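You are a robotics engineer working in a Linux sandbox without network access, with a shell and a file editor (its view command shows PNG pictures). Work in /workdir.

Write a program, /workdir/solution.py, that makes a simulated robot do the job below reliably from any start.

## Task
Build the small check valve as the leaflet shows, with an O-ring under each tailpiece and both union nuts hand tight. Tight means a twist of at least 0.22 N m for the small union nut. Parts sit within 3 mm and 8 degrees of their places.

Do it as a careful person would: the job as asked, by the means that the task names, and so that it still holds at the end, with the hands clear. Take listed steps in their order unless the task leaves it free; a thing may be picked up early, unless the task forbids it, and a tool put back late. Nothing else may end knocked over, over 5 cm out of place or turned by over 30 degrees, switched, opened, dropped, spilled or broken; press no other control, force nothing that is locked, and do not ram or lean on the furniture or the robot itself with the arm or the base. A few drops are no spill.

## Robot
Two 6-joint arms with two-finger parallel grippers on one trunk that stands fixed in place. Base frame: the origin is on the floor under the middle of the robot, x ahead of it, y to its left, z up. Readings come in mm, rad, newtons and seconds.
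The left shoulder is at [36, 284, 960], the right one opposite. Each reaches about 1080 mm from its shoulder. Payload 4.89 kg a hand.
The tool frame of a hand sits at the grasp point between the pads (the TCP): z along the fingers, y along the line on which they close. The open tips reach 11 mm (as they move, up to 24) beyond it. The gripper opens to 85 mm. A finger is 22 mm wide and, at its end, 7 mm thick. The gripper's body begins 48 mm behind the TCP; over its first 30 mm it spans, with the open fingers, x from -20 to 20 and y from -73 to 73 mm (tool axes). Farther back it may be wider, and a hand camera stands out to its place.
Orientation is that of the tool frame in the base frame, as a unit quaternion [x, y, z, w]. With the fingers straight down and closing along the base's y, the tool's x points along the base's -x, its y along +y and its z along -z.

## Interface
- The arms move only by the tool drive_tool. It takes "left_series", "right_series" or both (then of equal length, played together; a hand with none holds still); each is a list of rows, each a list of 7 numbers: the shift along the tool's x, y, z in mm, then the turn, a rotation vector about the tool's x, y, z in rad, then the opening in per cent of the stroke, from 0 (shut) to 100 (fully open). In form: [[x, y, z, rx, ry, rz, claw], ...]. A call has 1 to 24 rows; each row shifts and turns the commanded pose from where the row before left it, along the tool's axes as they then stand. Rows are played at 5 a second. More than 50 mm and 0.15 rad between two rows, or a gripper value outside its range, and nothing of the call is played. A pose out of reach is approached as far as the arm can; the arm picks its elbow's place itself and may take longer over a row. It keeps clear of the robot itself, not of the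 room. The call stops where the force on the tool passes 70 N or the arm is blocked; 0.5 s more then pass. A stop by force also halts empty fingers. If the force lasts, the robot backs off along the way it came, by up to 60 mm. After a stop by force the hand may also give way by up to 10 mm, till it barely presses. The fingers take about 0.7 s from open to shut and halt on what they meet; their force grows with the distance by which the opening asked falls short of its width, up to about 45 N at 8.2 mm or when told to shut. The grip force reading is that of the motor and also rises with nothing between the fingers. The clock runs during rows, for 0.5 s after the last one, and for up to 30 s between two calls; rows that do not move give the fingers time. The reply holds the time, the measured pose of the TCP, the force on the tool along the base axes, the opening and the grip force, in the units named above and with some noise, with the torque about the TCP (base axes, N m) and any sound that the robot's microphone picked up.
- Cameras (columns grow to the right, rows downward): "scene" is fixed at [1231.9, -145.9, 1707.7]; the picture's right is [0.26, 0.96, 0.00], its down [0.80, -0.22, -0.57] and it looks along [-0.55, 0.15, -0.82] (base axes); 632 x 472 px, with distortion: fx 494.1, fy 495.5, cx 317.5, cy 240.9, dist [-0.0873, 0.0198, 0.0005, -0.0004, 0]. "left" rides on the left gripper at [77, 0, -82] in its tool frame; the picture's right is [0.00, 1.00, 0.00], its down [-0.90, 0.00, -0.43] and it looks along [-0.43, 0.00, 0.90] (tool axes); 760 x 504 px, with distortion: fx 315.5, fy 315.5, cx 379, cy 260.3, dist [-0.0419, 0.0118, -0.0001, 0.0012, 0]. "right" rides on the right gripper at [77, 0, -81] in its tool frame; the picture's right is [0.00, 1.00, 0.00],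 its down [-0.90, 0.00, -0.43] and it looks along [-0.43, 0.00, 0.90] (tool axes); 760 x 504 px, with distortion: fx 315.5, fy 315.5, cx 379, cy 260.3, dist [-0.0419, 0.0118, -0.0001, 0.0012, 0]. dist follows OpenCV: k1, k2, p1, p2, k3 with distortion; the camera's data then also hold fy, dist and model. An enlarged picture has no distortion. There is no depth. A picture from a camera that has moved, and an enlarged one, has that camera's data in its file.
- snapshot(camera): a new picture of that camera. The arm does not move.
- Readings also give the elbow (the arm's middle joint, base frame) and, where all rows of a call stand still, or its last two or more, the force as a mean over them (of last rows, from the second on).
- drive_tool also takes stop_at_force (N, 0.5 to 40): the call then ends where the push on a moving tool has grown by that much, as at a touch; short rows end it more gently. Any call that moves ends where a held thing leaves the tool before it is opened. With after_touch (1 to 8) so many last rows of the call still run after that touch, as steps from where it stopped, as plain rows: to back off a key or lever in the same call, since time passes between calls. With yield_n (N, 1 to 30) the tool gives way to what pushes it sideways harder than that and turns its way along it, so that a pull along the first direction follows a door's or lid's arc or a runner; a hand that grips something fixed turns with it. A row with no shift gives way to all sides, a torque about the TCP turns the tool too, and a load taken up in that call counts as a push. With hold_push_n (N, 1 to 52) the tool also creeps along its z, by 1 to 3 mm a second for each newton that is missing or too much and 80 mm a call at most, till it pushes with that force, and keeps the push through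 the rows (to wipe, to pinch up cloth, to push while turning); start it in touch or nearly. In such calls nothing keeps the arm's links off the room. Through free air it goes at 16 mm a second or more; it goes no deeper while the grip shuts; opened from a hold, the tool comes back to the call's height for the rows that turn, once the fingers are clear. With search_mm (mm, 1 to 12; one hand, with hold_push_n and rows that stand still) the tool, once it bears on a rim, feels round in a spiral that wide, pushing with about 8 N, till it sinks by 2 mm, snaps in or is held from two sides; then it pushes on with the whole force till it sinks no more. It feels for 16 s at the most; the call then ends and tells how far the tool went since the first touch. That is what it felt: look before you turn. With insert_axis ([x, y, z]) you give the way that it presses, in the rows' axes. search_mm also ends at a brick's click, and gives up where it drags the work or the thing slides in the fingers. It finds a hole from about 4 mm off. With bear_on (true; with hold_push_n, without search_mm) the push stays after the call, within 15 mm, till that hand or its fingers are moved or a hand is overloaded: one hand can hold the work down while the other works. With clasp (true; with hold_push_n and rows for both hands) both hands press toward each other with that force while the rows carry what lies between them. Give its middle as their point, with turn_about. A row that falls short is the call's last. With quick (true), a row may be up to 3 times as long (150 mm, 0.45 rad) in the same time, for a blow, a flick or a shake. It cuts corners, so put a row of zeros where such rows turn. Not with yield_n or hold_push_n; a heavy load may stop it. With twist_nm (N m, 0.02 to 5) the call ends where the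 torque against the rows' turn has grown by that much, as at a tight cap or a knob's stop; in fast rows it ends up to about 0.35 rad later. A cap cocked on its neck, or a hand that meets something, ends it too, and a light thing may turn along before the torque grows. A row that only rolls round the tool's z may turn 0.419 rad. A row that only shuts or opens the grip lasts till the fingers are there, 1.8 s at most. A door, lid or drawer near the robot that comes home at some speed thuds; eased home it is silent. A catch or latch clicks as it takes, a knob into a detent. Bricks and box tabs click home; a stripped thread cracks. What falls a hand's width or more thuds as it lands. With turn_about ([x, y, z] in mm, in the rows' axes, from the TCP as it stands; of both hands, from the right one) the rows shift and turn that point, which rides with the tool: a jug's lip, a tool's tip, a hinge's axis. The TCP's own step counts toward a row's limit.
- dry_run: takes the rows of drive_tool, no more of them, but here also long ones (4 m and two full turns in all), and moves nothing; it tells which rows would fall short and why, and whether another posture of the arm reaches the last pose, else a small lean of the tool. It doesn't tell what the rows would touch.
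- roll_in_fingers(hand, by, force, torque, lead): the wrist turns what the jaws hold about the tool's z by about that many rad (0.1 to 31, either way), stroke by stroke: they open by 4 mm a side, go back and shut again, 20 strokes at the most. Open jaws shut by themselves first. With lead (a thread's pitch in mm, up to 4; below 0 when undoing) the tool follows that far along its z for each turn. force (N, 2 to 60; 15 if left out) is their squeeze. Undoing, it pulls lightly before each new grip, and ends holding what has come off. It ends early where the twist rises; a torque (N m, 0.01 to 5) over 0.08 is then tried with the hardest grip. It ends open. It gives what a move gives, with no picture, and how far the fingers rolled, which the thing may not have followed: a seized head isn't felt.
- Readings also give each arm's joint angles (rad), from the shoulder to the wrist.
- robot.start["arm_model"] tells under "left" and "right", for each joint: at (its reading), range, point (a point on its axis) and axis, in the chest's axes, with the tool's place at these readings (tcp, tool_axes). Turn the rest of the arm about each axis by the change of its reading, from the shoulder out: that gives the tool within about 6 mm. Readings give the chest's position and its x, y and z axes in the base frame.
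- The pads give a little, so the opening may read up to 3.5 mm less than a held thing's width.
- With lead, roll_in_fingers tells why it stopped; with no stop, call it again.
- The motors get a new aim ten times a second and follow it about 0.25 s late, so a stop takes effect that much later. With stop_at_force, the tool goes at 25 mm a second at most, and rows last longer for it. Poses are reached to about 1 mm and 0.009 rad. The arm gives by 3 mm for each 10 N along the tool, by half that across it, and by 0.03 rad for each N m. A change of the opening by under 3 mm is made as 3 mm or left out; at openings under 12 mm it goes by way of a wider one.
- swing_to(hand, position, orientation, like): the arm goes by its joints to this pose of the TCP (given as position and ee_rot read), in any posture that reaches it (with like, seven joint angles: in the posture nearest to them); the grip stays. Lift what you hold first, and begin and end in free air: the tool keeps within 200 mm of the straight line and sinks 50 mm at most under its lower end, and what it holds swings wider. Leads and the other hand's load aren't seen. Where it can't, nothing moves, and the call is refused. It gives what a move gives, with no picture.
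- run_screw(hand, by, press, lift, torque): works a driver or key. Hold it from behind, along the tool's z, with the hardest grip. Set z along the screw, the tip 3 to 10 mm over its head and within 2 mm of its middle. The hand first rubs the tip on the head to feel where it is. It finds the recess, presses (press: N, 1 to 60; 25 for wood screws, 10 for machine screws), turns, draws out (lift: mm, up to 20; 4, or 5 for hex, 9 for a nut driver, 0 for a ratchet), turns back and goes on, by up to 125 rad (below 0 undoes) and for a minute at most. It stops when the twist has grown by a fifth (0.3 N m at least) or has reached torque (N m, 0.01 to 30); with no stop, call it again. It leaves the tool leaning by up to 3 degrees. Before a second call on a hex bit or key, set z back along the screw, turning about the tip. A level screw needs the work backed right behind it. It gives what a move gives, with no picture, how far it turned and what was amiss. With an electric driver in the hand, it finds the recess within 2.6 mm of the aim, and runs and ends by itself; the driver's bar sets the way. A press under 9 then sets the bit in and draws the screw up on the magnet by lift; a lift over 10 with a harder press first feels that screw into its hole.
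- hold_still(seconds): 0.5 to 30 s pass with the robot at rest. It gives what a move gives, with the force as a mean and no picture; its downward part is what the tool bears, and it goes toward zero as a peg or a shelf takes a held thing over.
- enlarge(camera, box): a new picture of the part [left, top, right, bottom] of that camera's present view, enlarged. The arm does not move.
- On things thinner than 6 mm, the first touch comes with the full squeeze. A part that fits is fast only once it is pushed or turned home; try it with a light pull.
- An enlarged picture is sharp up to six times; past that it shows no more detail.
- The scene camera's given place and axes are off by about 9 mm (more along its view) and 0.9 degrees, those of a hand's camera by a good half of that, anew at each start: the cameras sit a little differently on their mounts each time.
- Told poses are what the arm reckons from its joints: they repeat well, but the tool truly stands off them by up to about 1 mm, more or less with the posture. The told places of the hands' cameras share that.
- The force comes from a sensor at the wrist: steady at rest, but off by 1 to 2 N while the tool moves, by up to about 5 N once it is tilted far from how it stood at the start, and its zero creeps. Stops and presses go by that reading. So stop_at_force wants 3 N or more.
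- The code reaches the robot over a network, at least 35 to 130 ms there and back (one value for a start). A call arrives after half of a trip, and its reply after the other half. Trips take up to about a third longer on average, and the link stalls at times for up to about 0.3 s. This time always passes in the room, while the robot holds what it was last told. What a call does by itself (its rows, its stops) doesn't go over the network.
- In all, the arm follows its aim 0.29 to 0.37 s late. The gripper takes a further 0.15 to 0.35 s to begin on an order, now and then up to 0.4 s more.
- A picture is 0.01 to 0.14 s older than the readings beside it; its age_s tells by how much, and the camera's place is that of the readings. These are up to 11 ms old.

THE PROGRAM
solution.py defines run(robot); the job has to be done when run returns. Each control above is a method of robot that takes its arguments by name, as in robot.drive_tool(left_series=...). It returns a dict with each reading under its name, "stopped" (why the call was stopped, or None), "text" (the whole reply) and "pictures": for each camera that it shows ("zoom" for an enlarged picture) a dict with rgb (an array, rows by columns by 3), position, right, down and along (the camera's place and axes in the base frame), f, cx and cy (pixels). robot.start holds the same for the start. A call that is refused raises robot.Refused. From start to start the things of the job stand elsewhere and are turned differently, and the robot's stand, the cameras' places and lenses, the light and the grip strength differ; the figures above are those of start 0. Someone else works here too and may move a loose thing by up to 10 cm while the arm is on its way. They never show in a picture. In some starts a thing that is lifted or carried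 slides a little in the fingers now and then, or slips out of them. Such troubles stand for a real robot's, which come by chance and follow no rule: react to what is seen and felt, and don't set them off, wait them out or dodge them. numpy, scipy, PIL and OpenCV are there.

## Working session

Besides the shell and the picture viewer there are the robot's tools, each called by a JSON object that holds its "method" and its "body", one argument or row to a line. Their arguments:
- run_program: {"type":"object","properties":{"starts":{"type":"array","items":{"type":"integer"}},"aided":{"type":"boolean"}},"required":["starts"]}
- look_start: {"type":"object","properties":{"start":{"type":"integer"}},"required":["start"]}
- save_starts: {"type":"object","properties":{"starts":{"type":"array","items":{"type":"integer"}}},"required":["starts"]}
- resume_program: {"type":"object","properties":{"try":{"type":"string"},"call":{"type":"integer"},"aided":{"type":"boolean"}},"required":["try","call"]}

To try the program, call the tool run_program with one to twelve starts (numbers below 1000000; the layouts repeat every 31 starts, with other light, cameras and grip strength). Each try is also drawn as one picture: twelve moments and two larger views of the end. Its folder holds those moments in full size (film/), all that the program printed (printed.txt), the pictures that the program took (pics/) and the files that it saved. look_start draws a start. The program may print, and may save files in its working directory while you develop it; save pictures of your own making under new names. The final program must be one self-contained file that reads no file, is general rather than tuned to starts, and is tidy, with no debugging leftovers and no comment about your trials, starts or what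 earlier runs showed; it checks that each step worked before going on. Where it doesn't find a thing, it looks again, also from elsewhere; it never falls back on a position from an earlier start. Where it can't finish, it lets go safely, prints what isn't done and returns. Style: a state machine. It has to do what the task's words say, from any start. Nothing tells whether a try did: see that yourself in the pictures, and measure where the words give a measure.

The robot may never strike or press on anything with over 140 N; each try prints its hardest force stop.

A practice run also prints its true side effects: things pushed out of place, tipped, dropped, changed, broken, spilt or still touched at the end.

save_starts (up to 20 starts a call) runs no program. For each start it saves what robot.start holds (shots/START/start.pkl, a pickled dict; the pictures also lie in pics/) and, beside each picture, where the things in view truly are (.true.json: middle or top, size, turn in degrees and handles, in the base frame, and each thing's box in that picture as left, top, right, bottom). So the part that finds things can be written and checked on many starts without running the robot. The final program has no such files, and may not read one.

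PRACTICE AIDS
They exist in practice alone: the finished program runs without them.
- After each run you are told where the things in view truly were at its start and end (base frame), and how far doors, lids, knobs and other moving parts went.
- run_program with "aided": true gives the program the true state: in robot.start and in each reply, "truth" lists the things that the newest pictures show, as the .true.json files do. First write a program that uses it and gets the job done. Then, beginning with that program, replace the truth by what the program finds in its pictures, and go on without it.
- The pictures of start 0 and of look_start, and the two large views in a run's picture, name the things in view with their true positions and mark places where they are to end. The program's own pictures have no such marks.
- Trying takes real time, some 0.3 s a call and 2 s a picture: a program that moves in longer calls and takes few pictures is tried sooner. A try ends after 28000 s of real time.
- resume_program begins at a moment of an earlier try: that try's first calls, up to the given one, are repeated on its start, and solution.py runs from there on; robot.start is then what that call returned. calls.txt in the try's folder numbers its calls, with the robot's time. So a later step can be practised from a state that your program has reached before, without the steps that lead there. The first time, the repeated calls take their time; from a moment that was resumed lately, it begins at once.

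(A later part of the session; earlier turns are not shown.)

```bash
cd /workdir; cat dev/p1_*.py dev/p2_*.py
```

```text
import itertools
from dataclasses import dataclass, field, replace
from enum import Enum, auto

import cv2
import numpy as np
from numpy.lib.stride_tricks import sliding_window_view
from scipy.optimize import least_squares
from scipy.spatial import KDTree
from scipy.spatial.distance import cdist
from scipy.spatial.transform import Rotation

# ---------------------------------------------------------------- geometry (mm, rad)

X, Y, UP = np.eye(3)
DEG = np.pi / 180


def vec(*values):
    return np.array(values, float)


def first(items):
    return items[0]


def norm(v):
    return np.linalg.norm(v, axis=-1)


def unit(v):
    v = np.asarray(v, float)
    return v / np.maximum(norm(v), 1e-12)[..., None]


def heading(angle):
    return vec(np.cos(angle), np.sin(angle), 0)


def rot(rotvec):
    return cv2.Rodrigues(np.asarray(rotvec, float))[0]


def rotvec(matrix):
    return Rotation.from_matrix(matrix).as_rotvec()


def angle_between(a, b):
    return np.arctan2(norm(np.cross(a, b)), np.dot(a, b))


def turn_onto(a, b):
    """The smallest rotation that takes direction a to direction b."""
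    return rot(unit(np.cross(a, b)) * angle_between(a, b))


def axes_from(z, x=None):
    """Right-handed axes with the given z, and x as near as possible to the given x."""
    z = unit(z)
    if x is None:
        x = vec(1, 0, 0) if abs(z[0]) < 0.9 else vec(0, 1, 0)
    x = unit(x - z * np.dot(x, z))
    return np.column_stack([x, np.cross(z, x), z])


@dataclass
class Pose:
    """A frame: its origin p and its axes R. A round part's z runs from its foot to its head."""
    p: np.ndarray
    R: np.ndarray

    @property
    def z(self):
        return self.R[:, 2]

    def __mul__(self, other):
        return Pose(self.at(other.p), self.R @ other.R)

    def at(self, local):
        return self.p + np.asarray(local, float) @ self.R.T

    def local(self, points):
        return (np.asarray(points, float) - self.p) @ self.R

    def inverse(self):
        return Pose(-self.p @ self.R, self.R.T)

    def shifted(self, by):
        return Pose(self.p + by, self.R)

    def turned(self, R, about):
        return Pose(about + R @ (self.p - about), R @ self.R)

    def toward(self, other, share):
        return Pose(self.p + share * (other.p - self.p), self.R @ rot(share * rotvec(self.R.T @ other.R)))


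def wrapped(angle):
    return (angle + np.pi) % (2 * np.pi) - np.pi


def bearing(direction):
    return np.arctan2(direction[1], direction[0])


def on_axis(point, axis):
    return Pose(np.asarray(point, float), axes_from(axis))


class Chain:
    """Forward and inverse kinematics of one arm, from the robot's own arm model."""
    JOINTS = [0, 1, 3, 4, 5, 6]

    def __init__(self, model, chest):
        self.q0 = np.array(model["at"])[self.JOINTS]
        self.low, self.high = np.array(model["range"])[self.JOINTS].T
        self.points = chest.at(np.array(model["point"])[self.JOINTS])
        self.axes = unit(np.array(model["axis"])[self.JOINTS] @ chest.R.T)
        self.tool = chest * Pose(np.array(model["tcp"]), Rotation.from_matrix(model["tool_axes"]).as_matrix().T)
        self.base = self.points[0]

    def forward(self, q):
        """The tool's pose, and a point on and the direction of each joint's axis."""
        R, t = np.eye(3), np.zeros(3)
        points, axes = np.empty((6, 3)), np.empty((6, 3))
        for i in range(6):
            points[i], axes[i] = R @ self.points[i] + t, R @ self.axes[i]
            R = R @ rot(self.axes[i] * (q[i] - self.q0[i]))
            t = points[i] - R @ self.points[i]
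        return Pose(t, R) * self.tool, points, axes

    def solve(self, pose, q):
        """Joint angles for the pose in the posture of q, well inside the limits, or None."""
        q = np.array(q, float)
        for _ in range(40):
            tool, points, axes = self.forward(q)
            error = np.r_[(pose.p - tool.p) / 300, rotvec(pose.R @ tool.R.T)]
            if norm(error) < 1e-4:
                q[5] = wrapped(q[5])
                inside = np.all((q > self.low + 0.03) & (q < self.high - 0.03))
                return q if inside and q[2] > 0.2 and 0.4 < q[4] < np.pi - 0.4 else None
            J = np.c_[np.cross(axes, tool.p - points) / 300, axes].T
            step = J.T @ np.linalg.solve(J @ J.T + 1e-4 * np.eye(6), error)
            q += step * min(1, 0.6 / abs(step).max())
            q[2], q[4] = max(q[2], 0.1), np.clip(q[4], 0.2, np.pi - 0.2)
        return None

    def seed(self, pose):
        """Elbow-up joint angles from which the search for this pose converges."""
        reach = pose.p - 240 * pose.z - self.base
        swing = bearing(reach) * self.axes[0, 2] - np.arcsin(134 / max(norm(reach[:2]), 140))
        return vec(swing, 0.3, 1.4, 1.7 + np.arccos(np.clip(-pose.z[2], -1, 1)), np.pi / 2, 0)

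    def reach(self, pose):
        """Joint angles for the pose, or None."""
        return self.solve(pose, self.seed(pose)) if norm(pose.p - 240 * pose.z - self.base) < 930 else None


# ---------------------------------------------------------------- shapes of the parts and the hand

class Shape:
    """A turned part. Each outline lists (radius, height[, fillet]) anticlockwise, from the part's foot.

    A tint is a measure of colour that is higher in the part than in whatever lies beside it.
    Of a clear part only the silhouette counts as an edge.
    """

    def __init__(self, colour, *outlines, tint=None, clear=False, sphere=False):
        self.colour, self.tint, self.clear, self.sphere, self._sketches = colour, tint, clear, sphere, {}
        polygons = [self._rounded(outline) for outline in outlines]
        sides = [np.roll(polygon, -1, 0) - polygon for polygon in polygons]
        normals = [unit(side[:, ::-1] * (1, -1)) for side in sides]
        self.corners, self.sides, self.after = (np.concatenate(each) for each in (polygons, sides, normals))
        self.before = np.concatenate([np.roll(normal, 1, 0) for normal in normals])
        self.radius, self.height = self.corners.max(0)
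        self.middle = vec(0, 0, self.height / 2)
        self.flip = Pose(self.height * UP, np.diag([1.0, -1.0, -1.0]))
        self.size = np.hypot(2 * self.radius, self.height)
        solid = np.zeros((int(self.height * 10) + 20, int(self.radius * 10) + 10), np.uint8)
        cv2.fillPoly(solid, [np.round((polygon + (0, 1)) * 160).astype(np.int32) for polygon in polygons], 1, shift=4)
        self.solid = cv2.erode(solid, np.ones((5, 5))) > 0
        levels = np.linspace(0.2, self.height - 0.2, int(self.height / 5) + 2)
        radii = [np.nonzero(solid[int(10 * z + 10)])[0].max(initial=0) / 10 for z in levels]
        self.hull = np.array([r * heading(turn) + z * UP for r, z in zip(radii, levels)
                              for turn in np.linspace(0, 2 * np.pi, int(self.radius * 1.3), endpoint=False)])

    @staticmethod
    def _rounded(outline):
        points = []
        for i, (r, z, *fillet) in enumerate(outline):
            corner = vec(r, z)
            back, on = (unit(vec(*outline[j % len(outline)][:2]) - corner) for j in (i - 1, i + 1))
            arc = np.linspace(0, np.pi / 2, 7)
            points += ([corner + 0.999 * fillet[0] * (back * (1 - np.sin(t)) + on * (1 - np.cos(t))) for t in arc]
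                       if fillet else [corner])
        return np.array(points)

    def edges(self, eye, count=48):
        """Points, directions and outward normals of the creases and outlines that the eye sees (part's frame)."""
        turn = (np.arange(count) + 0.5) * 2 * np.pi / count
        outward = eye[0] * np.cos(turn) + eye[1] * np.sin(turn) - self.corners[:, :1]
        upward = eye[2] - self.corners[:, 1:]
        a, b = (n[:, :1] * outward + n[:, 1:] * upward for n in (self.before, self.after))
        sharp = ((self.before * self.after).sum(1) < 0.75)[:, None]
        i, j = np.nonzero(((a * b < 0) | (sharp & (a > 0) & (b > 0))) & (self.corners[:, :1] > 0.1))
        places, turns, ways = [self.corners[i]], [turn[j]], [np.c_[-np.sin(turn[j]), np.cos(turn[j]), 0 * j]]
        outs = [self.before[i] + self.after[i]]
        for k in np.nonzero((norm(self.sides) > 3.2) & (abs(self.after[:, 0]) > 0.9))[0]:
            (r, z), side = self.corners[k], self.sides[k]
            cosine = (r - self.after[k, 1] / self.after[k, 0] * (eye[2] - z)) / max(norm(eye[:2]), 1e-6)
            if abs(cosine) < 1:
                n = int(norm(side) / 2)
                for g in bearing(eye) + np.arccos(cosine) * vec(1, -1):
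                    places.append(self.corners[k] + (np.arange(n)[:, None] + 0.5) / n * side)
                    turns.append(np.full(n, g))
                    outs.append(np.tile(self.after[k], (n, 1)))
                    ways.append(np.tile(unit(side[0] * heading(g) + side[1] * UP), (n, 1)))
        places, turns, ways, outs = (np.concatenate(each) for each in (places, turns, ways, outs))
        points, outs = (np.c_[v[:, 0] * np.cos(turns), v[:, 0] * np.sin(turns), v[:, 1]] for v in (places, outs))
        steps = np.arange(-self.size if self.clear else 0.6, self.size, 0.8)
        sight = points[:, None] + unit(eye - points)[:, None] * steps[:, None]
        row = np.clip((sight[..., 2] * 10 + 10.5).astype(int), 0, len(self.solid) - 1)
        column = np.minimum((np.hypot(sight[..., 0], sight[..., 1]) * 10 + 0.5).astype(int), self.solid.shape[1] - 1)
        seen = ~self.solid[row, column].any(1)
        return points[seen], ways[seen], outs[seen]

    def sketch(self, eye):
        """The edges as a far eye in about that direction sees them; quick."""
        eye = eye - self.middle
        slant = round(angle_between(eye, UP) / 0.1)
        if slant not in self._sketches:
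            far = self.middle + 380 * vec(np.sin(0.1 * slant), 0, np.cos(0.1 * slant))
            edges = np.array(self.edges(far, 36))
            self._sketches[slant] = edges[:, np.linspace(0, edges.shape[1] - 1, min(80, edges.shape[1])).astype(int)]
        return self._sketches[slant] @ rot(UP * bearing(eye)).T


def band(inner, outer, low, high, fillet=None):
    extra = (fillet,) if fillet else ()
    return [(r, z, *extra) for r, z in ((inner, low), (outer, low), (outer, high), (inner, high))]


def darkness(rgb):
    return rgb @ np.float32([-0.58, -0.58, -0.58])


def redness(rgb):
    return rgb @ np.float32([0.8, -0.6, -0.3])


def warmth(rgb):
    return rgb @ np.float32([0.7, 0, -0.7])


def purpleness(rgb):
    return np.minimum(rgb @ np.float32([200, -500, 300]) / (rgb[..., 1] + 25), 70)


CAMERA_AXES = axes_from(vec(-0.43, 0, 0.903), vec(0, 1, 0))
CAMERA_MOUNT = Pose(vec(76.6, 0, -82), CAMERA_AXES)
STROKE = 85.0


def fingertip(width):
    """How far the fingertips reach beyond the TCP at this opening."""
    return np.sqrt(57.1 ** 2 - (width / 2 - 5.5) ** 2) - 33.0


def hand_boxes(width):
    """Lowest and highest corners of boxes round the pads, their backs and links, the palm and the camera."""
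    y, z = width / 2, fingertip(width)
    one = np.array([[(-11, y, z - 38), (11, y + 7.5, z)],
                    [(-8, y + 7, z - 40), (8, y + 13.5, z - 6)],
                    [(-19, y, z - 70), (19, y + 35, z - 38)]])
    other = one.copy()
    other[:, :, 1] = -one[:, ::-1, 1]
    return np.r_[one, other, [[(-20, -73, -100), (20, 73, -48)], [(-38, -38, -150), (38, 38, -94)],
                              [(30, -20, -125), (99, 20, -80)], [(-55, -18, -120), (-30, 18, -83)]]]


# ---------------------------------------------------------------- pictures

WHITE_LEVEL = 170


def has_colour(image, colour):
    """Where a white-balanced image shows this colour."""
    r, g, b = np.moveaxis(image / WHITE_LEVEL, -1, 0)
    tests = {"purple": lambda: (b - g > 0.1 * g + 0.02) & (r > 0.93 * g),
             "orange": lambda: (r > 1.6 * g) & (g > 1.15 * b),
             "white": lambda: (g > 0.42) & (abs(r - b) < 0.2 * g),
             "grey": lambda: (g < 0.62) & (abs(r - b) < 0.13),
             "black": lambda: g < 0.5}
    return tests[colour]()


class View:
    """A hand camera's picture, with the pose and the opening of that hand."""

    def __init__(self, picture, tool, mount, width, white):
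        self.rgb, self.tool, self.width = picture["rgb"], tool, width
        self.camera = tool * mount
        self.focal = vec(picture["f"], picture.get("fy", picture["f"]))
        self.centre = vec(picture["cx"], picture["cy"])
        self.dist = np.array(picture.get("dist", np.zeros(5)), float)
        self.image = cv2.GaussianBlur((self.rgb * (WHITE_LEVEL / white)).astype(np.float32), (0, 0), 0.9)
        self.extent = vec(*self.rgb.shape[1::-1])
        self._orientation = {}

    def project(self, points, camera=None):
        q = (camera or self.camera).local(points)
        x, y = q[..., 0] / q[..., 2], q[..., 1] / q[..., 2]
        k1, k2, p1, p2, k3 = self.dist
        r = x * x + y * y
        gain = 1 + r * (k1 + r * (k2 + r * k3))
        bent = [x * gain + 2 * p1 * x * y + p2 * (r + 2 * x * x), y * gain + p1 * (r + 2 * y * y) + 2 * p2 * x * y]
        return np.stack(bent, -1) * self.focal + self.centre

    def scale(self, point):
        """Pixels per mm at that point."""
        return self.focal[0] / self.camera.local(point)[2]

    def shows(self, points):
        """Which points lie in the picture and not behind a finger."""
        pixels = self.project(points)
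        inside = np.all((pixels > 2) & (pixels < self.extent - 3), -1) & (self.camera.local(points)[..., 2] > 20)
        eye, ends = self.tool.local(self.camera.p), self.tool.local(points)
        for box in hand_boxes(self.width)[:7] + vec(-0.4, 0.4)[:, None]:
            shares = np.sort((box - eye) / (ends - eye + 1e-9)[..., None, :], -2)
            enter, leave = shares[..., 0, :].max(-1), shares[..., 1, :].min(-1)
            inside &= (enter > leave) | (enter > 1)
        return inside

    def colours(self, pixels):
        flat = pixels.reshape(-1, pixels.shape[-2], 2).astype(np.float32)
        found = cv2.remap(self.image, flat[..., 0], flat[..., 1], cv2.INTER_CUBIC, borderMode=cv2.BORDER_REPLICATE)
        return found.reshape(pixels.shape[:-1] + (3,))

    def outline(self, shape, pose, count=48):
        """The part's edges in this picture: points in the part's frame, their pixels and their normals."""
        edges = shape.edges(pose.local(self.camera.p), count)
        shown = self.shows(pose.at(edges[0]))
        points, ways, outs = (each[shown] for each in edges)
        pixels = self.project(pose.at(points))
        along, outward = (self.project(pose.at(points + 0.05 * each)) - pixels for each in (ways, outs))
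        normals = unit(along)[:, ::-1] * (-1, 1)
        return points, pixels, normals * np.where((normals * outward).sum(1) < 0, -1, 1)[:, None]

    def nearest_edges(self, pixels, normals, reach, tint):
        """Offset and strength of the best edge along each normal."""
        steps = np.arange(-np.ceil(reach) - 1, np.ceil(reach) + 1.01, 0.5)
        line = pixels[:, None] + steps[:, None] * normals[:, None]
        along = (normals[:, ::-1] * (-1, 1))[:, None]
        profile = sum(self.colours(line + k * along) for k in (-3, -1.5, 0, 1.5, 3)) / 5
        change = 2 * np.gradient(tint(profile) if tint else profile, axis=1)
        slope = np.maximum(-change, 0) if tint else norm(change)
        peak = (slope[:, 1:-1] >= slope[:, :-2]) & (slope[:, 1:-1] >= slope[:, 2:])
        merit = peak * np.sqrt(slope[:, 1:-1]) * np.exp(-(steps[1:-1] / reach) ** 2)
        best = 1 + merit.argmax(1)
        a, b, c = (slope[np.arange(len(pixels)), best + k] for k in (-1, 0, 1))
        return steps[best] + 0.25 * np.clip((a - c) / np.minimum(a - 2 * b + c, -1e-6), -1, 1), b * peak.any(1)

    def orientation(self, shrink, tint):
        """Edge directions in the shrunk picture, as long as the edge is clear; doubled angles without a tint."""
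        if (shrink, tint) not in self._orientation:
            small = cv2.resize(self.image, None, fx=1 / shrink, fy=1 / shrink, interpolation=cv2.INTER_AREA)
            gx, gy = (cv2.Sobel(tint(small) if tint else small, -1, *order) / 8 for order in ((1, 0), (0, 1)))
            if tint:
                ways = -np.dstack([gx, gy])
            else:
                ways = np.dstack([(gx * gx - gy * gy).sum(2), 2 * (gx * gy).sum(2)])
            ways /= norm(ways)[..., None] + (6 if tint else 12)
            self._orientation[shrink, tint] = cv2.GaussianBlur(ways, (0, 0), 0.7)
        return self._orientation[shrink, tint]

    def creases(self):
        """Doubled edge angles, weighted by how far each edge stands out from its surroundings."""
        gx, gy = (cv2.Sobel(self.image, -1, *order) / 8 for order in ((1, 0), (0, 1)))
        doubled = np.dstack([(gx * gx - gy * gy).sum(2), 2 * (gx * gy).sum(2)])
        strength = np.sqrt(norm(doubled))
        return (unit(doubled) * (strength / (cv2.GaussianBlur(strength, (0, 0), 3) + 1))[..., None]).astype(np.float32)


def slide(shape, view, pose, radius, grain=0.5):
    """Moves the pose across the line of sight to where the picture's edges agree best. Gives (merit, pose)."""
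    middle = pose.at(shape.middle)
    points, pixels, normals = view.outline(shape, pose, 36)
    if len(points) < 20:
        return 0.0, pose
    shrink = max(1, round(view.scale(middle) * grain))
    reach = int(radius * view.scale(middle) / shrink) + 1
    field_ = view.orientation(shrink, shape.tint)
    cells = np.round((pixels + 0.5) / shrink - 0.5).astype(int)
    low, high = cells.min(0), cells.max(0)
    stencil = np.zeros((*(high - low + 1)[::-1], 2), np.float32)
    doubled = np.c_[normals[:, 0] ** 2 - normals[:, 1] ** 2, 2 * normals[:, 0] * normals[:, 1]]
    np.add.at(stencil, tuple((cells - low).T[::-1]), (normals if shape.tint else doubled) / len(points))
    window = cv2.warpAffine(field_, np.float32([[1, 0, reach - low[0]], [0, 1, reach - low[1]]]),
                            tuple(int(n) for n in high - low + 1 + 2 * reach), flags=cv2.INTER_NEAREST)
    _, merit, _, spot = cv2.minMaxLoc(cv2.matchTemplate(window, stencil, cv2.TM_CCORR))
    return merit, pose.shifted(view.camera.R[:, :2] @ (vec(*spot) - reach) * shrink / view.scale(middle))


def nudged(pose, shape, x):
    """The pose shifted by x[:3] and tipped about the part's middle, so far that 20 mm away it moves by x[3:]."""
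    tip = np.eye(3) if shape.sphere else rot(pose.R[:, :2] @ x[3:] / 20)
    return pose.turned(tip, pose.at(shape.middle)).shifted(x[:3])


def fit(shape, views, pose, reaches=(2, 1.2, 0.7, 0.4, 0.3), firmness=(0.03, 0.03)):
    """Draws the part's edges onto those of the pictures. Gives (share of edges found, pose)."""
    share = 0.0
    for reach in reaches:
        slopes, misses, weights = [], [], []
        for view in views:
            points, pixels, normals = view.outline(shape, pose)
            if len(points) < 10:
                continue
            scale = view.scale(pose.at(shape.middle))
            offsets, strengths = view.nearest_edges(pixels, normals, max(2, reach * scale), shape.tint)
            moved = [view.project(nudged(pose, shape, 0.01 * x).at(points)) for x in np.eye(5)]
            slopes.append(((np.array(moved) - pixels) * normals).sum(2).T * 100 / scale)
            misses.append(offsets / scale)
            weights.append(np.clip((strengths - 1) / 4, 0, 1))
        if not slopes:
            return 0.0, pose
        slopes, misses, weights = (np.concatenate(each) for each in (slopes, misses, weights))
        x, spread = np.zeros(5), reach
        for _ in range(8):
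            trust = weights / (1 + ((misses - slopes @ x) / spread) ** 2)
            stiffness = slopes.T @ (trust[:, None] * slopes) + np.diag(np.repeat(firmness, (3, 2)))
            x, spread = np.linalg.solve(stiffness, slopes.T @ (trust * misses)), max(0.25 * reach, 0.6 * spread)
        pose = nudged(pose, shape, x)
        share = np.mean(np.minimum(2 * weights, 1) * (abs(misses - slopes @ x) < 0.25))
    return share, pose


def locate(shape, view, pose, radius, depths=(0,), **options):
    """Looks for the part within radius of the pose, also that much nearer or farther, and fits it."""
    sight = unit(pose.at(shape.middle) - view.camera.p)
    starts = sorted((slide(shape, view, pose.shifted(depth * sight), radius) for depth in depths), key=first)
    return max((fit(shape, [view], start, **options) for _, start in starts[-2:]), key=first)


def triangulate(eyes, points, slack=0.02):
    """The point nearest to all sight lines; along each line its own guess counts a little."""
    holds = [np.eye(3) - (1 - slack) * np.outer(*[unit(point - eye)] * 2) for eye, point in zip(eyes, points)]
    return np.linalg.solve(sum(holds), sum(hold @ point for hold, point in zip(holds, points)))


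def measure(shape, views, guess, radius):
    """The part's pose from pictures of different sides, within radius of a guess: (share of edges found, pose)."""
    found = [locate(shape, view, guess, radius, reaches=(3, 2))[1] for view in views]
    middle = triangulate([view.camera.p for view in views], [pose.at(shape.middle) for pose in found])
    return fit(shape, views, guess.shifted(middle - guess.at(shape.middle)), reaches=(4, 3, 2, 1.2, 0.7, 0.4, 0.3))


def find_circles(views, circles, frame, span):
    """Shifts the frame in its plane, by up to span, onto these (radius, height) circles. Gives (merit, frame).

    Clear plastic is full of mirrored edges; only its true creases are whole circles in every picture.
    """
    turn = np.arange(72) * np.pi / 36
    ring = np.c_[np.cos(turn), np.sin(turn), 0 * turn]
    points = np.concatenate([r * ring + z * UP for r, z in circles])
    ways = np.tile(np.cross(UP, ring), (len(circles), 1))
    fields, step = [view.creases() for view in views], 0.2
    for _ in range(3):
        offsets = np.array(list(itertools.product(np.arange(-span, span + step / 2, step), repeat=2)))
        merit = np.zeros(len(offsets))
        for view, creases in zip(views, fields):
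            shown = view.shows(frame.at(points))
            if shown.sum() < 20:
                continue
            pixels = view.project(frame.at(points[shown]))
            slopes = np.array([view.project(frame.at(points[shown] + each)) - pixels for each in (X, Y)], np.float32)
            along = unit(view.project(frame.at((points + 0.05 * ways)[shown])) - pixels)
            doubled = np.c_[along[:, 1] ** 2 - along[:, 0] ** 2, -2 * along[:, 0] * along[:, 1]].astype(np.float32)
            for part in np.array_split(np.arange(len(offsets)), len(offsets) // 5000 + 1):
                spots = (pixels + np.tensordot(offsets[part], slopes, 1)).astype(np.float32)
                found = cv2.remap(creases, spots[..., 0], spots[..., 1], cv2.INTER_LINEAR)
                merit[part] += np.tensordot(found, doubled, 2) / len(pixels) / len(views)
        frame = frame.shifted(frame.R[:, :2] @ offsets[merit.argmax()])
        span, step = 2 * step, step / 2
    return merit.max(), frame
```

```bash
cd /workdir; cat dev/p3_*.py dev/p4_*.py
```

```text
# ---------------------------------------------------------------- one arm

class Setback(Exception):
    """A step did not work out; the job goes on with a fresh look."""


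class Arm:
    """Motion, grip and camera of one hand. Both arms share one dict of readings."""

    def __init__(self, robot, side, readings, model):
        self.robot, self.side, self.readings = robot, side, readings
        self.chain = Chain(model, Pose(vec(*readings["chest position"]), np.array(readings["chest axes"]).T))
        self.outward = np.sign(self.chain.base[1])
        self.home = vec(0.45 * self.outward * self.chain.axes[0, 2], -0.05, 1.4, 1.6, np.pi / 2, 0)
        self.mount = CAMERA_MOUNT
        self.lens = readings["pictures"][side]
        self.white = np.percentile(self.lens["rgb"].reshape(-1, 3), 85, axis=0)
        self.opening = min(self.width, STROKE)
        self.aim = self.pose
        self.held = None
        self.heard = ""

    def _read(self, name):
        return np.array(self.readings[f"{self.side}_{name}"], float)

    @property
    def pose(self):
        return Pose(self._read("position"), Rotation.from_quat(self._read("ee_rot")).as_matrix())

    @property
    def q(self):
        return self._read("joint angles")[Chain.JOINTS]

    @property
    def parked(self):
        return abs(self.q - self.home).max() < 0.1

    @property
    def yaw(self):
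        return bearing(-self.pose.R[:, 0])

    @property
    def width(self):
        return float(self._read("width"))

    @property
    def spread(self):
        return max(self.opening, self.width)

    @property
    def moment(self):
        return self._read("moment")

    def play(self, steps, **options):
        """Plays (shift, turn) steps in the tool's axes. Gives why the robot stopped, or None."""
        rows = [[*map(float, step), float(np.clip(100 * self.opening / STROKE, 0, 100))] for step in steps]
        for begin in range(0, len(rows), 24):
            reply = self.robot.drive_tool(**{f"{self.side}_series": rows[begin:begin + 24]}, **options)
            self.readings.update(reply)
            self.heard += reply.get("heard") or ""
            if reply["stopped"]:
                self.aim = self.pose
                return reply["stopped"]
        return None

    def follow(self, poses, speed=150.0, spin=0.6, **options):
        """Goes through the poses at the given mm/s and rad/s."""
        steps, last = [], self.aim
        for pose in poses:
            count = int(max(norm(pose.p - last.p) / speed, norm(rotvec(last.R.T @ pose.R)) / spin) * 5) + 1
            for a, b in itertools.pairwise(last.toward(pose, k / count) for k in range(count + 1)):
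                steps.append(np.r_[a.local(b.p), rotvec(a.R.T @ b.R)])
            last = pose
        self.aim = last
        stopped = self.play(steps, **options)
        self.aim = self.aim.toward(self.pose, 1.0 if norm(self.aim.p - self.pose.p) > 1.5 else 0.25)
        return stopped

    def move(self, *poses, speed=150.0, exact=False):
        """A move through free air; an exact one is corrected till the reading agrees."""
        stopped = self.follow(poses, speed)
        if stopped and "left the tool" in stopped and not self.held:
            stopped = self.follow(poses[-1:], speed)
        for _ in range(4):
            if stopped or norm(self.pose.p - poses[-1].p) < (0.7 if exact else 4):
                break
            stopped = self.follow(poses[-1:], speed)
        if stopped or norm(self.pose.p - poses[-1].p) > 8:
            raise Setback(f"the {self.side} arm was stopped: {stopped}")

    def feel(self, pose, speed, force):
        """Goes toward the pose till it touches something. Tells whether it did."""
        stopped = self.follow([pose], speed, stop_at_force=force)
        self.aim = self.pose
        return bool(stopped)

    def push(self, force, rows):
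        self.play(np.zeros((rows, 6)), hold_push_n=force)

    def ease(self, force):
        """Ends a push of this force; the arm's aim then still lies deeper than its tool."""
        self.play([(0, 0, -0.2 * force, 0, 0, 0)] * 2)
        self.aim = self.pose

    def roll(self, angle, step=0.4, lead=0.0, **options):
        """Turns the tool about its own axis, going on by lead for each full turn. Gives why it stopped, or None."""
        count, advance = int(abs(angle) / step) + 1, lead * angle / (2 * np.pi)
        self.aim = self.aim * Pose(UP * advance, rot(UP * angle))
        return self.play([(0, 0, advance / count, 0, 0, angle / count)] * count, **options)

    def wrist_room(self, way, limit=2.8):
        """The roll, that way round (1 or -1), that takes the wrist to its limit."""
        tool, _, axes = self.chain.forward(self.q)
        return way * limit - np.sign(axes[5] @ tool.z) * self.q[5]

    def swing(self, route):
        """Goes through these sets of joint angles."""
        self.move(*(self.chain.forward(q)[0] for q in joint_steps(route, 0.1)[1:]), speed=240)

    def rest(self, rows=2):
        self.play(np.zeros((rows, 6)))

    def grip(self, opening):
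        self.opening = float(np.clip(opening, 0, STROKE))
        self.rest(1)

    def look(self, point=None, radius=None):
        """A picture of all that the camera sees, or an enlarged one of the surroundings of a point."""
        if point is None:
            picture = self.robot.snapshot(camera=self.side)["pictures"][self.side]
        else:
            whole = View(self.lens, self.pose, self.mount, self.width, self.white)
            half = vec(whole.extent[0] / whole.extent[1], 1) * np.clip(1.1 * radius * whole.scale(point), 42, 245)
            low = np.clip(whole.project(point) - half, 0, whole.extent - 2 * half)
            picture = self.robot.enlarge(camera=self.side, box=[*map(float, low), *map(float, low + 2 * half)])
            picture = picture["pictures"]["zoom"]
        axes = Rotation.from_matrix(np.column_stack([picture[k] for k in ("right", "down", "along")])).as_matrix()
        return View(picture, Pose(self.pose.p, axes @ CAMERA_AXES.T), self.mount, self.width, self.white)

    def aiming(self, point, azimuth, slant, distance, bias=0.0):
        """The tool's pose for a look at the point, slanting down toward azimuth; bias moves it up in the picture."""
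        sight, axis = (heading(azimuth) * np.sin(angle) - UP * np.cos(angle) for angle in (slant, slant + bias))
        return Pose(point - distance * sight, axes_from(axis, heading(azimuth + np.pi / 2))) * self.mount.inverse()

    def placing(self, foot, yaw, pitch=0.0):
        """The tool's pose that brings the held part's foot there, upright or pitched about the fingers' line."""
        part = self.held.pose
        return Pose(foot, rot(UP * yaw) @ rot(Y * pitch)) * Pose(part.p, axes_from(part.z, np.cross(Y, part.z))).inverse()

    def facing(self, point):
        return bearing(point - self.chain.base)

    def spheres(self, q):
        """The tool's pose, and spheres (x, y, z, radius) round the arm from the elbow to the flange."""
        tool, points, _ = self.chain.forward(q)
        centres = np.r_[np.linspace(points[2], points[3], 7), [points[4], tool.at((0, 0, -242)), points[5]]]
        return tool, np.c_[centres, [66, 50, 50, 50, 50, 50, 62, 62, 62, 48]]


def joint_steps(route, step):
    legs = [np.linspace(a, b, int(abs(b - a).max() / step) + 2)[1:] for a, b in itertools.pairwise(route)]
    return np.concatenate([route[:1], *legs])


def tool_down(point, yaw):
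    """The tool pointing down; at yaw 0 the camera is on the robot's side and the fingers close along y."""
    return Pose(np.asarray(point, float), axes_from(-UP, -heading(yaw)))


# ---------------------------------------------------------------- the bench, and ways through the air above it

BOARD_HALF, MAT_HALF = vec(280, 95), vec(60, 75)
BOARD_THICKNESS, MAT_THICKNESS, STAND_HEIGHT = 10.0, 1.4, 9.0
RING_STANDS, SEAL_STAND = vec((-235, -40, 0), (-235, 45, 0)), vec(95, -50, 0)
HAND_SPHERES = np.array([(0, -40, -10, 30), (0, 40, -10, 30), (0, -40, -65, 42), (0, 40, -65, 42),
                         (78, 0, -97, 34), (0, 0, -110, 58)], float)
BOX_CORNERS = np.array(list(itertools.product((0, 1), repeat=3)))


def hand_corners(width):
    return hand_boxes(width)[:, BOX_CORNERS, (0, 1, 2)].reshape(-1, 3)


def box_gap(boxes, points):
    """Each point's distance from the nearest box; negative inside."""
    beyond = np.maximum(boxes[:, 0] - points[:, None], points[:, None] - boxes[:, 1])
    return (norm(np.maximum(beyond, 0)) + np.minimum(beyond.max(-1), 0)).min(1)


def hand_gap(tool, width, spheres):
    """How far the hand stays from these spheres, up to 40 mm."""
    local = tool.local(spheres[:, :3])
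    near = (abs(local - (22, 0, -62)) - spheres[:, 3:] < (117, 118, 128)).all(1)
    return (box_gap(hand_boxes(width), local[near]) - spheres[near, 3]).min(initial=40)


def sphere_gap(these, those):
    return (cdist(these[:, :3], those[:, :3]) - these[:, 3:] - those[:, 3]).min(initial=40)


def dots(points):
    return np.c_[points, np.zeros(len(points))]


class Bench:
    """What is known of the work place: the board, the parts on and beside it, and the rest of the clutter."""
    LEAFLET_SIDE = np.array([[(-430, 310, -50), (900, 900, 280)]], float)
    STAND = np.array([22 * heading(turn) + STAND_HEIGHT * UP for turn in np.arange(16) * np.pi / 8])

    def __init__(self, board, arms):
        self.board, self.arms = board, arms
        self.things = []
        unknown = np.mgrid[-330:400:25, -150:300:25, 115:116].reshape(3, -1).T
        self.clutter = self.board.at(unknown[norm((unknown - RING_STANDS.mean(0))[:, :2]) > 110])

    def floor(self, points, margin=0.0):
        """Height of the mat, the board or the table under the points."""
        across = abs(self.board.local(points)[..., :2]) - margin
        on_mat, on_board = (across < MAT_HALF).all(-1), (across < BOARD_HALF).all(-1)
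        return self.board.p[2] + MAT_THICKNESS * on_mat - BOARD_THICKNESS * ~on_board

    def headroom(self, points):
        return (points[:, 2] - self.floor(points, 2)).min()

    def hand_headroom(self, tool, width):
        return self.headroom(tool.at(hand_corners(width)))

    def points(self, without=()):
        stands = self.board.at(np.vstack([RING_STANDS, SEAL_STAND])[:, None] + self.STAND).reshape(-1, 3)
        fixed = [self.clutter] if any(thing.kind.flat for thing in without) else [self.clutter, stands]
        return np.concatenate(fixed + [thing.points for thing in self.things if thing not in without])

    def add(self, thing):
        """Takes note of a part's new place; what the survey saw there was that part."""
        self.things = [thing] + [each for each in self.things if each is not thing]
        self.clutter = self.clutter[cdist(self.clutter, thing.points).min(1) > 13]

    def other(self, arm):
        return next(each for each in self.arms if each is not arm)

    def obstacles(self, arm, without=()):
        """All that this arm has to keep clear of, as spheres."""
        other = self.other(arm)
        tool, links = other.spheres(other.q)
        load = tool.at(other.held.points) if other.held else np.zeros((0, 3))
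        hand = np.c_[tool.at(HAND_SPHERES[:, :3]), HAND_SPHERES[:, 3]]
        return np.concatenate([dots(self.points(without)), links, hand, dots(load)])

    def arm_gap(self, arm, q, obstacles):
        """How far the arm's links stay from everything, and its hand from the leaflet's side of the table."""
        tool, links = arm.spheres(q)
        whole = np.r_[links, np.c_[tool.at(HAND_SPHERES[:, :3]), HAND_SPHERES[:, 3]]]
        return min(sphere_gap(links, obstacles), self.headroom(links[:, :3] - links[:, 3:] * UP),
                   (box_gap(self.LEAFLET_SIDE, self.board.local(whole[:, :3])) - whole[:, 3]).min())

    def room(self, arm, q, obstacles):
        """How far the arm, its hand and its load stay from everything at these joint angles, up to 40 mm."""
        tool = arm.chain.forward(q)[0]
        gaps = [hand_gap(tool, arm.spread, obstacles), self.hand_headroom(tool, arm.spread), self.arm_gap(arm, q, obstacles)]
        if arm.held:
            load = tool.at(arm.held.points[::3])
            near = norm(obstacles[:, :3] - load.mean(0)) - obstacles[:, 3] < 130
            gaps += [self.headroom(load), sphere_gap(dots(load), obstacles[near])]
        return min(gaps)

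    def access(self, arm, tool, width, back, obstacles):
        """How much room the hand has at this pose and on its way there from that far back; none if out of reach."""
        q = arm.chain.reach(tool)
        ends = tool.shifted(-back * tool.z), tool.shifted(40 * UP)
        if q is None or abs(q[5]) > 2.8 or any(arm.chain.solve(end, q) is None for end in ends):
            return 0.0
        on_the_way = (hand_gap(tool.shifted(-share * back * tool.z), width, obstacles) for share in (0, 0.5, 1))
        return min(self.arm_gap(arm, q, obstacles) - 5, *on_the_way)

    def clearing_lift(self, arm, q):
        """The turn of the shoulder that lifts hand and load above the tallest part, wherever that may stand."""
        tool = arm.chain.forward(q)[0]
        lowest = tool.at(np.vstack([fingertip(arm.spread) * UP] + ([arm.held.points] if arm.held else [])))[:, 2].min()
        tallest = max((thing.points[:, 2].max() for thing in self.things), default=0)
        return max(0, tallest + 10 - lowest) / norm((tool.p - arm.chain.base)[:2])

    def travel(self, arm, pose, q=None):
        """Swings the arm to the pose, lifting it from the shoulder as far as the way needs."""
        start, goal = arm.q, arm.chain.reach(pose) if q is None else q
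        if goal is None:
            raise Setback(f"the {arm.side} arm cannot reach {pose.p.round()}")
        obstacles = self.obstacles(arm)
        wanted = min(20, self.room(arm, start, obstacles) - 2, self.room(arm, goal, obstacles) - 2)
        far = norm((pose.p - arm.pose.p)[:2]) > 90
        best, least_lifts = (-np.inf, None), far * vec(*(self.clearing_lift(arm, end) for end in (start, goal)))
        for lifts in least_lifts + sorted(itertools.product((0, 0.05, 0.1, 0.2, 0.35), repeat=2), key=sum):
            route = [start] + [end - (0, lift, 0, 0, 0, 0) for end, lift in zip((start, goal), lifts) if lift] + [goal]
            least = wanted
            for step in joint_steps(route, 0.04):
                least = min(least, self.room(arm, step, obstacles))
                if least <= best[0]:
                    break
            best = max(best, (least, route), key=first)
            if best[0] >= wanted:
                break
        if best[0] < min(wanted, 3):
            raise Setback(f"the {arm.side} arm has no free way to {pose.p.round()}")
        arm.swing(best[1])

    def viewpoint(self, arm, point, azimuths, slant, distance, bias=0.0, target=None):
        """Moves the camera to a free place that sees the point, as near as may be to the first wish.

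        Gives the azimuth taken.
        """
        obstacles, hiding = self.obstacles(arm), self.points([target] if target else ()) - point
        choices = itertools.product(enumerate(azimuths), (0, -12, 12, 25, 37), (1, 1.3))
        for (_, azimuth), more, farther in sorted(choices, key=lambda c: c[0][0] + abs(c[1]) / 2 + 20 * c[2]):
            pose = arm.aiming(point, azimuth, slant + more * DEG, distance * farther, bias)
            along = hiding @ unit((pose * arm.mount).p - point)
            if target and np.any((along > 25) & (norm(hiding) ** 2 - along ** 2 < 15 ** 2)):
                continue
            q = arm.chain.reach(pose)
            if q is not None and self.room(arm, q, obstacles) > 14:
                self.travel(arm, pose, q)
                arm.rest(1)
                return azimuth
        raise Setback(f"the {arm.side} camera has no place from which to see {point.round()}")

    def park(self, arm):
        """Takes the arm up and out to its own side."""
        if not arm.parked:
            self.travel(arm, arm.chain.forward(arm.home)[0], arm.home)

    def make_way_for(self, arm):
        self.park(self.other(arm))


def round_about(azimuth, step=20 * DEG, count=9):
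    """Azimuths in the order of their distance from the given one."""
    return [azimuth + step * k for k in sorted(range(1 - count, count + 1), key=abs)]


def find_board(views):
    """The plywood board's top face, known by its colour round the dark mat. Gives (merit, pose)."""
    grid = np.dstack(np.meshgrid(np.arange(200, 1300, 4.0), np.arange(-500, 500, 4.0)))
    around = np.dstack(np.meshgrid(np.arange(-80, 81), np.arange(-45, 46))) * 4.0
    found = []
    for height in range(730, 820, 10):
        points = np.dstack([grid, np.full(grid.shape[:2], height)])
        wood = np.zeros(grid.shape[:2], np.float32)
        for view in views:
            red, green, blue = np.moveaxis(view.colours(view.project(points)), -1, 0)
            warm = np.clip(((np.minimum(red, 1.3 * green) - blue) / (red + blue + 20) - 0.15) * 12, -1, 1)
            wood += warm * view.shows(points) / len(views)
        for yaw in np.arange(-20, 21, 2) * DEG:
            local = abs(around @ rot(UP * yaw)[:2, :2])
            board, mat, border = ((local < half).all(-1) for half in (BOARD_HALF, MAT_HALF, BOARD_HALF + 30))
            stencil = ((2.0 * (board & ~mat) - border) / border.sum()).astype(np.float32)
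            _, merit, _, (column, row) = cv2.minMaxLoc(cv2.matchTemplate(wood, stencil, cv2.TM_CCORR))
            found.append((merit, Pose(points[row + 45, column + 80], rot(UP * yaw))))
    return max(found, key=first)
```

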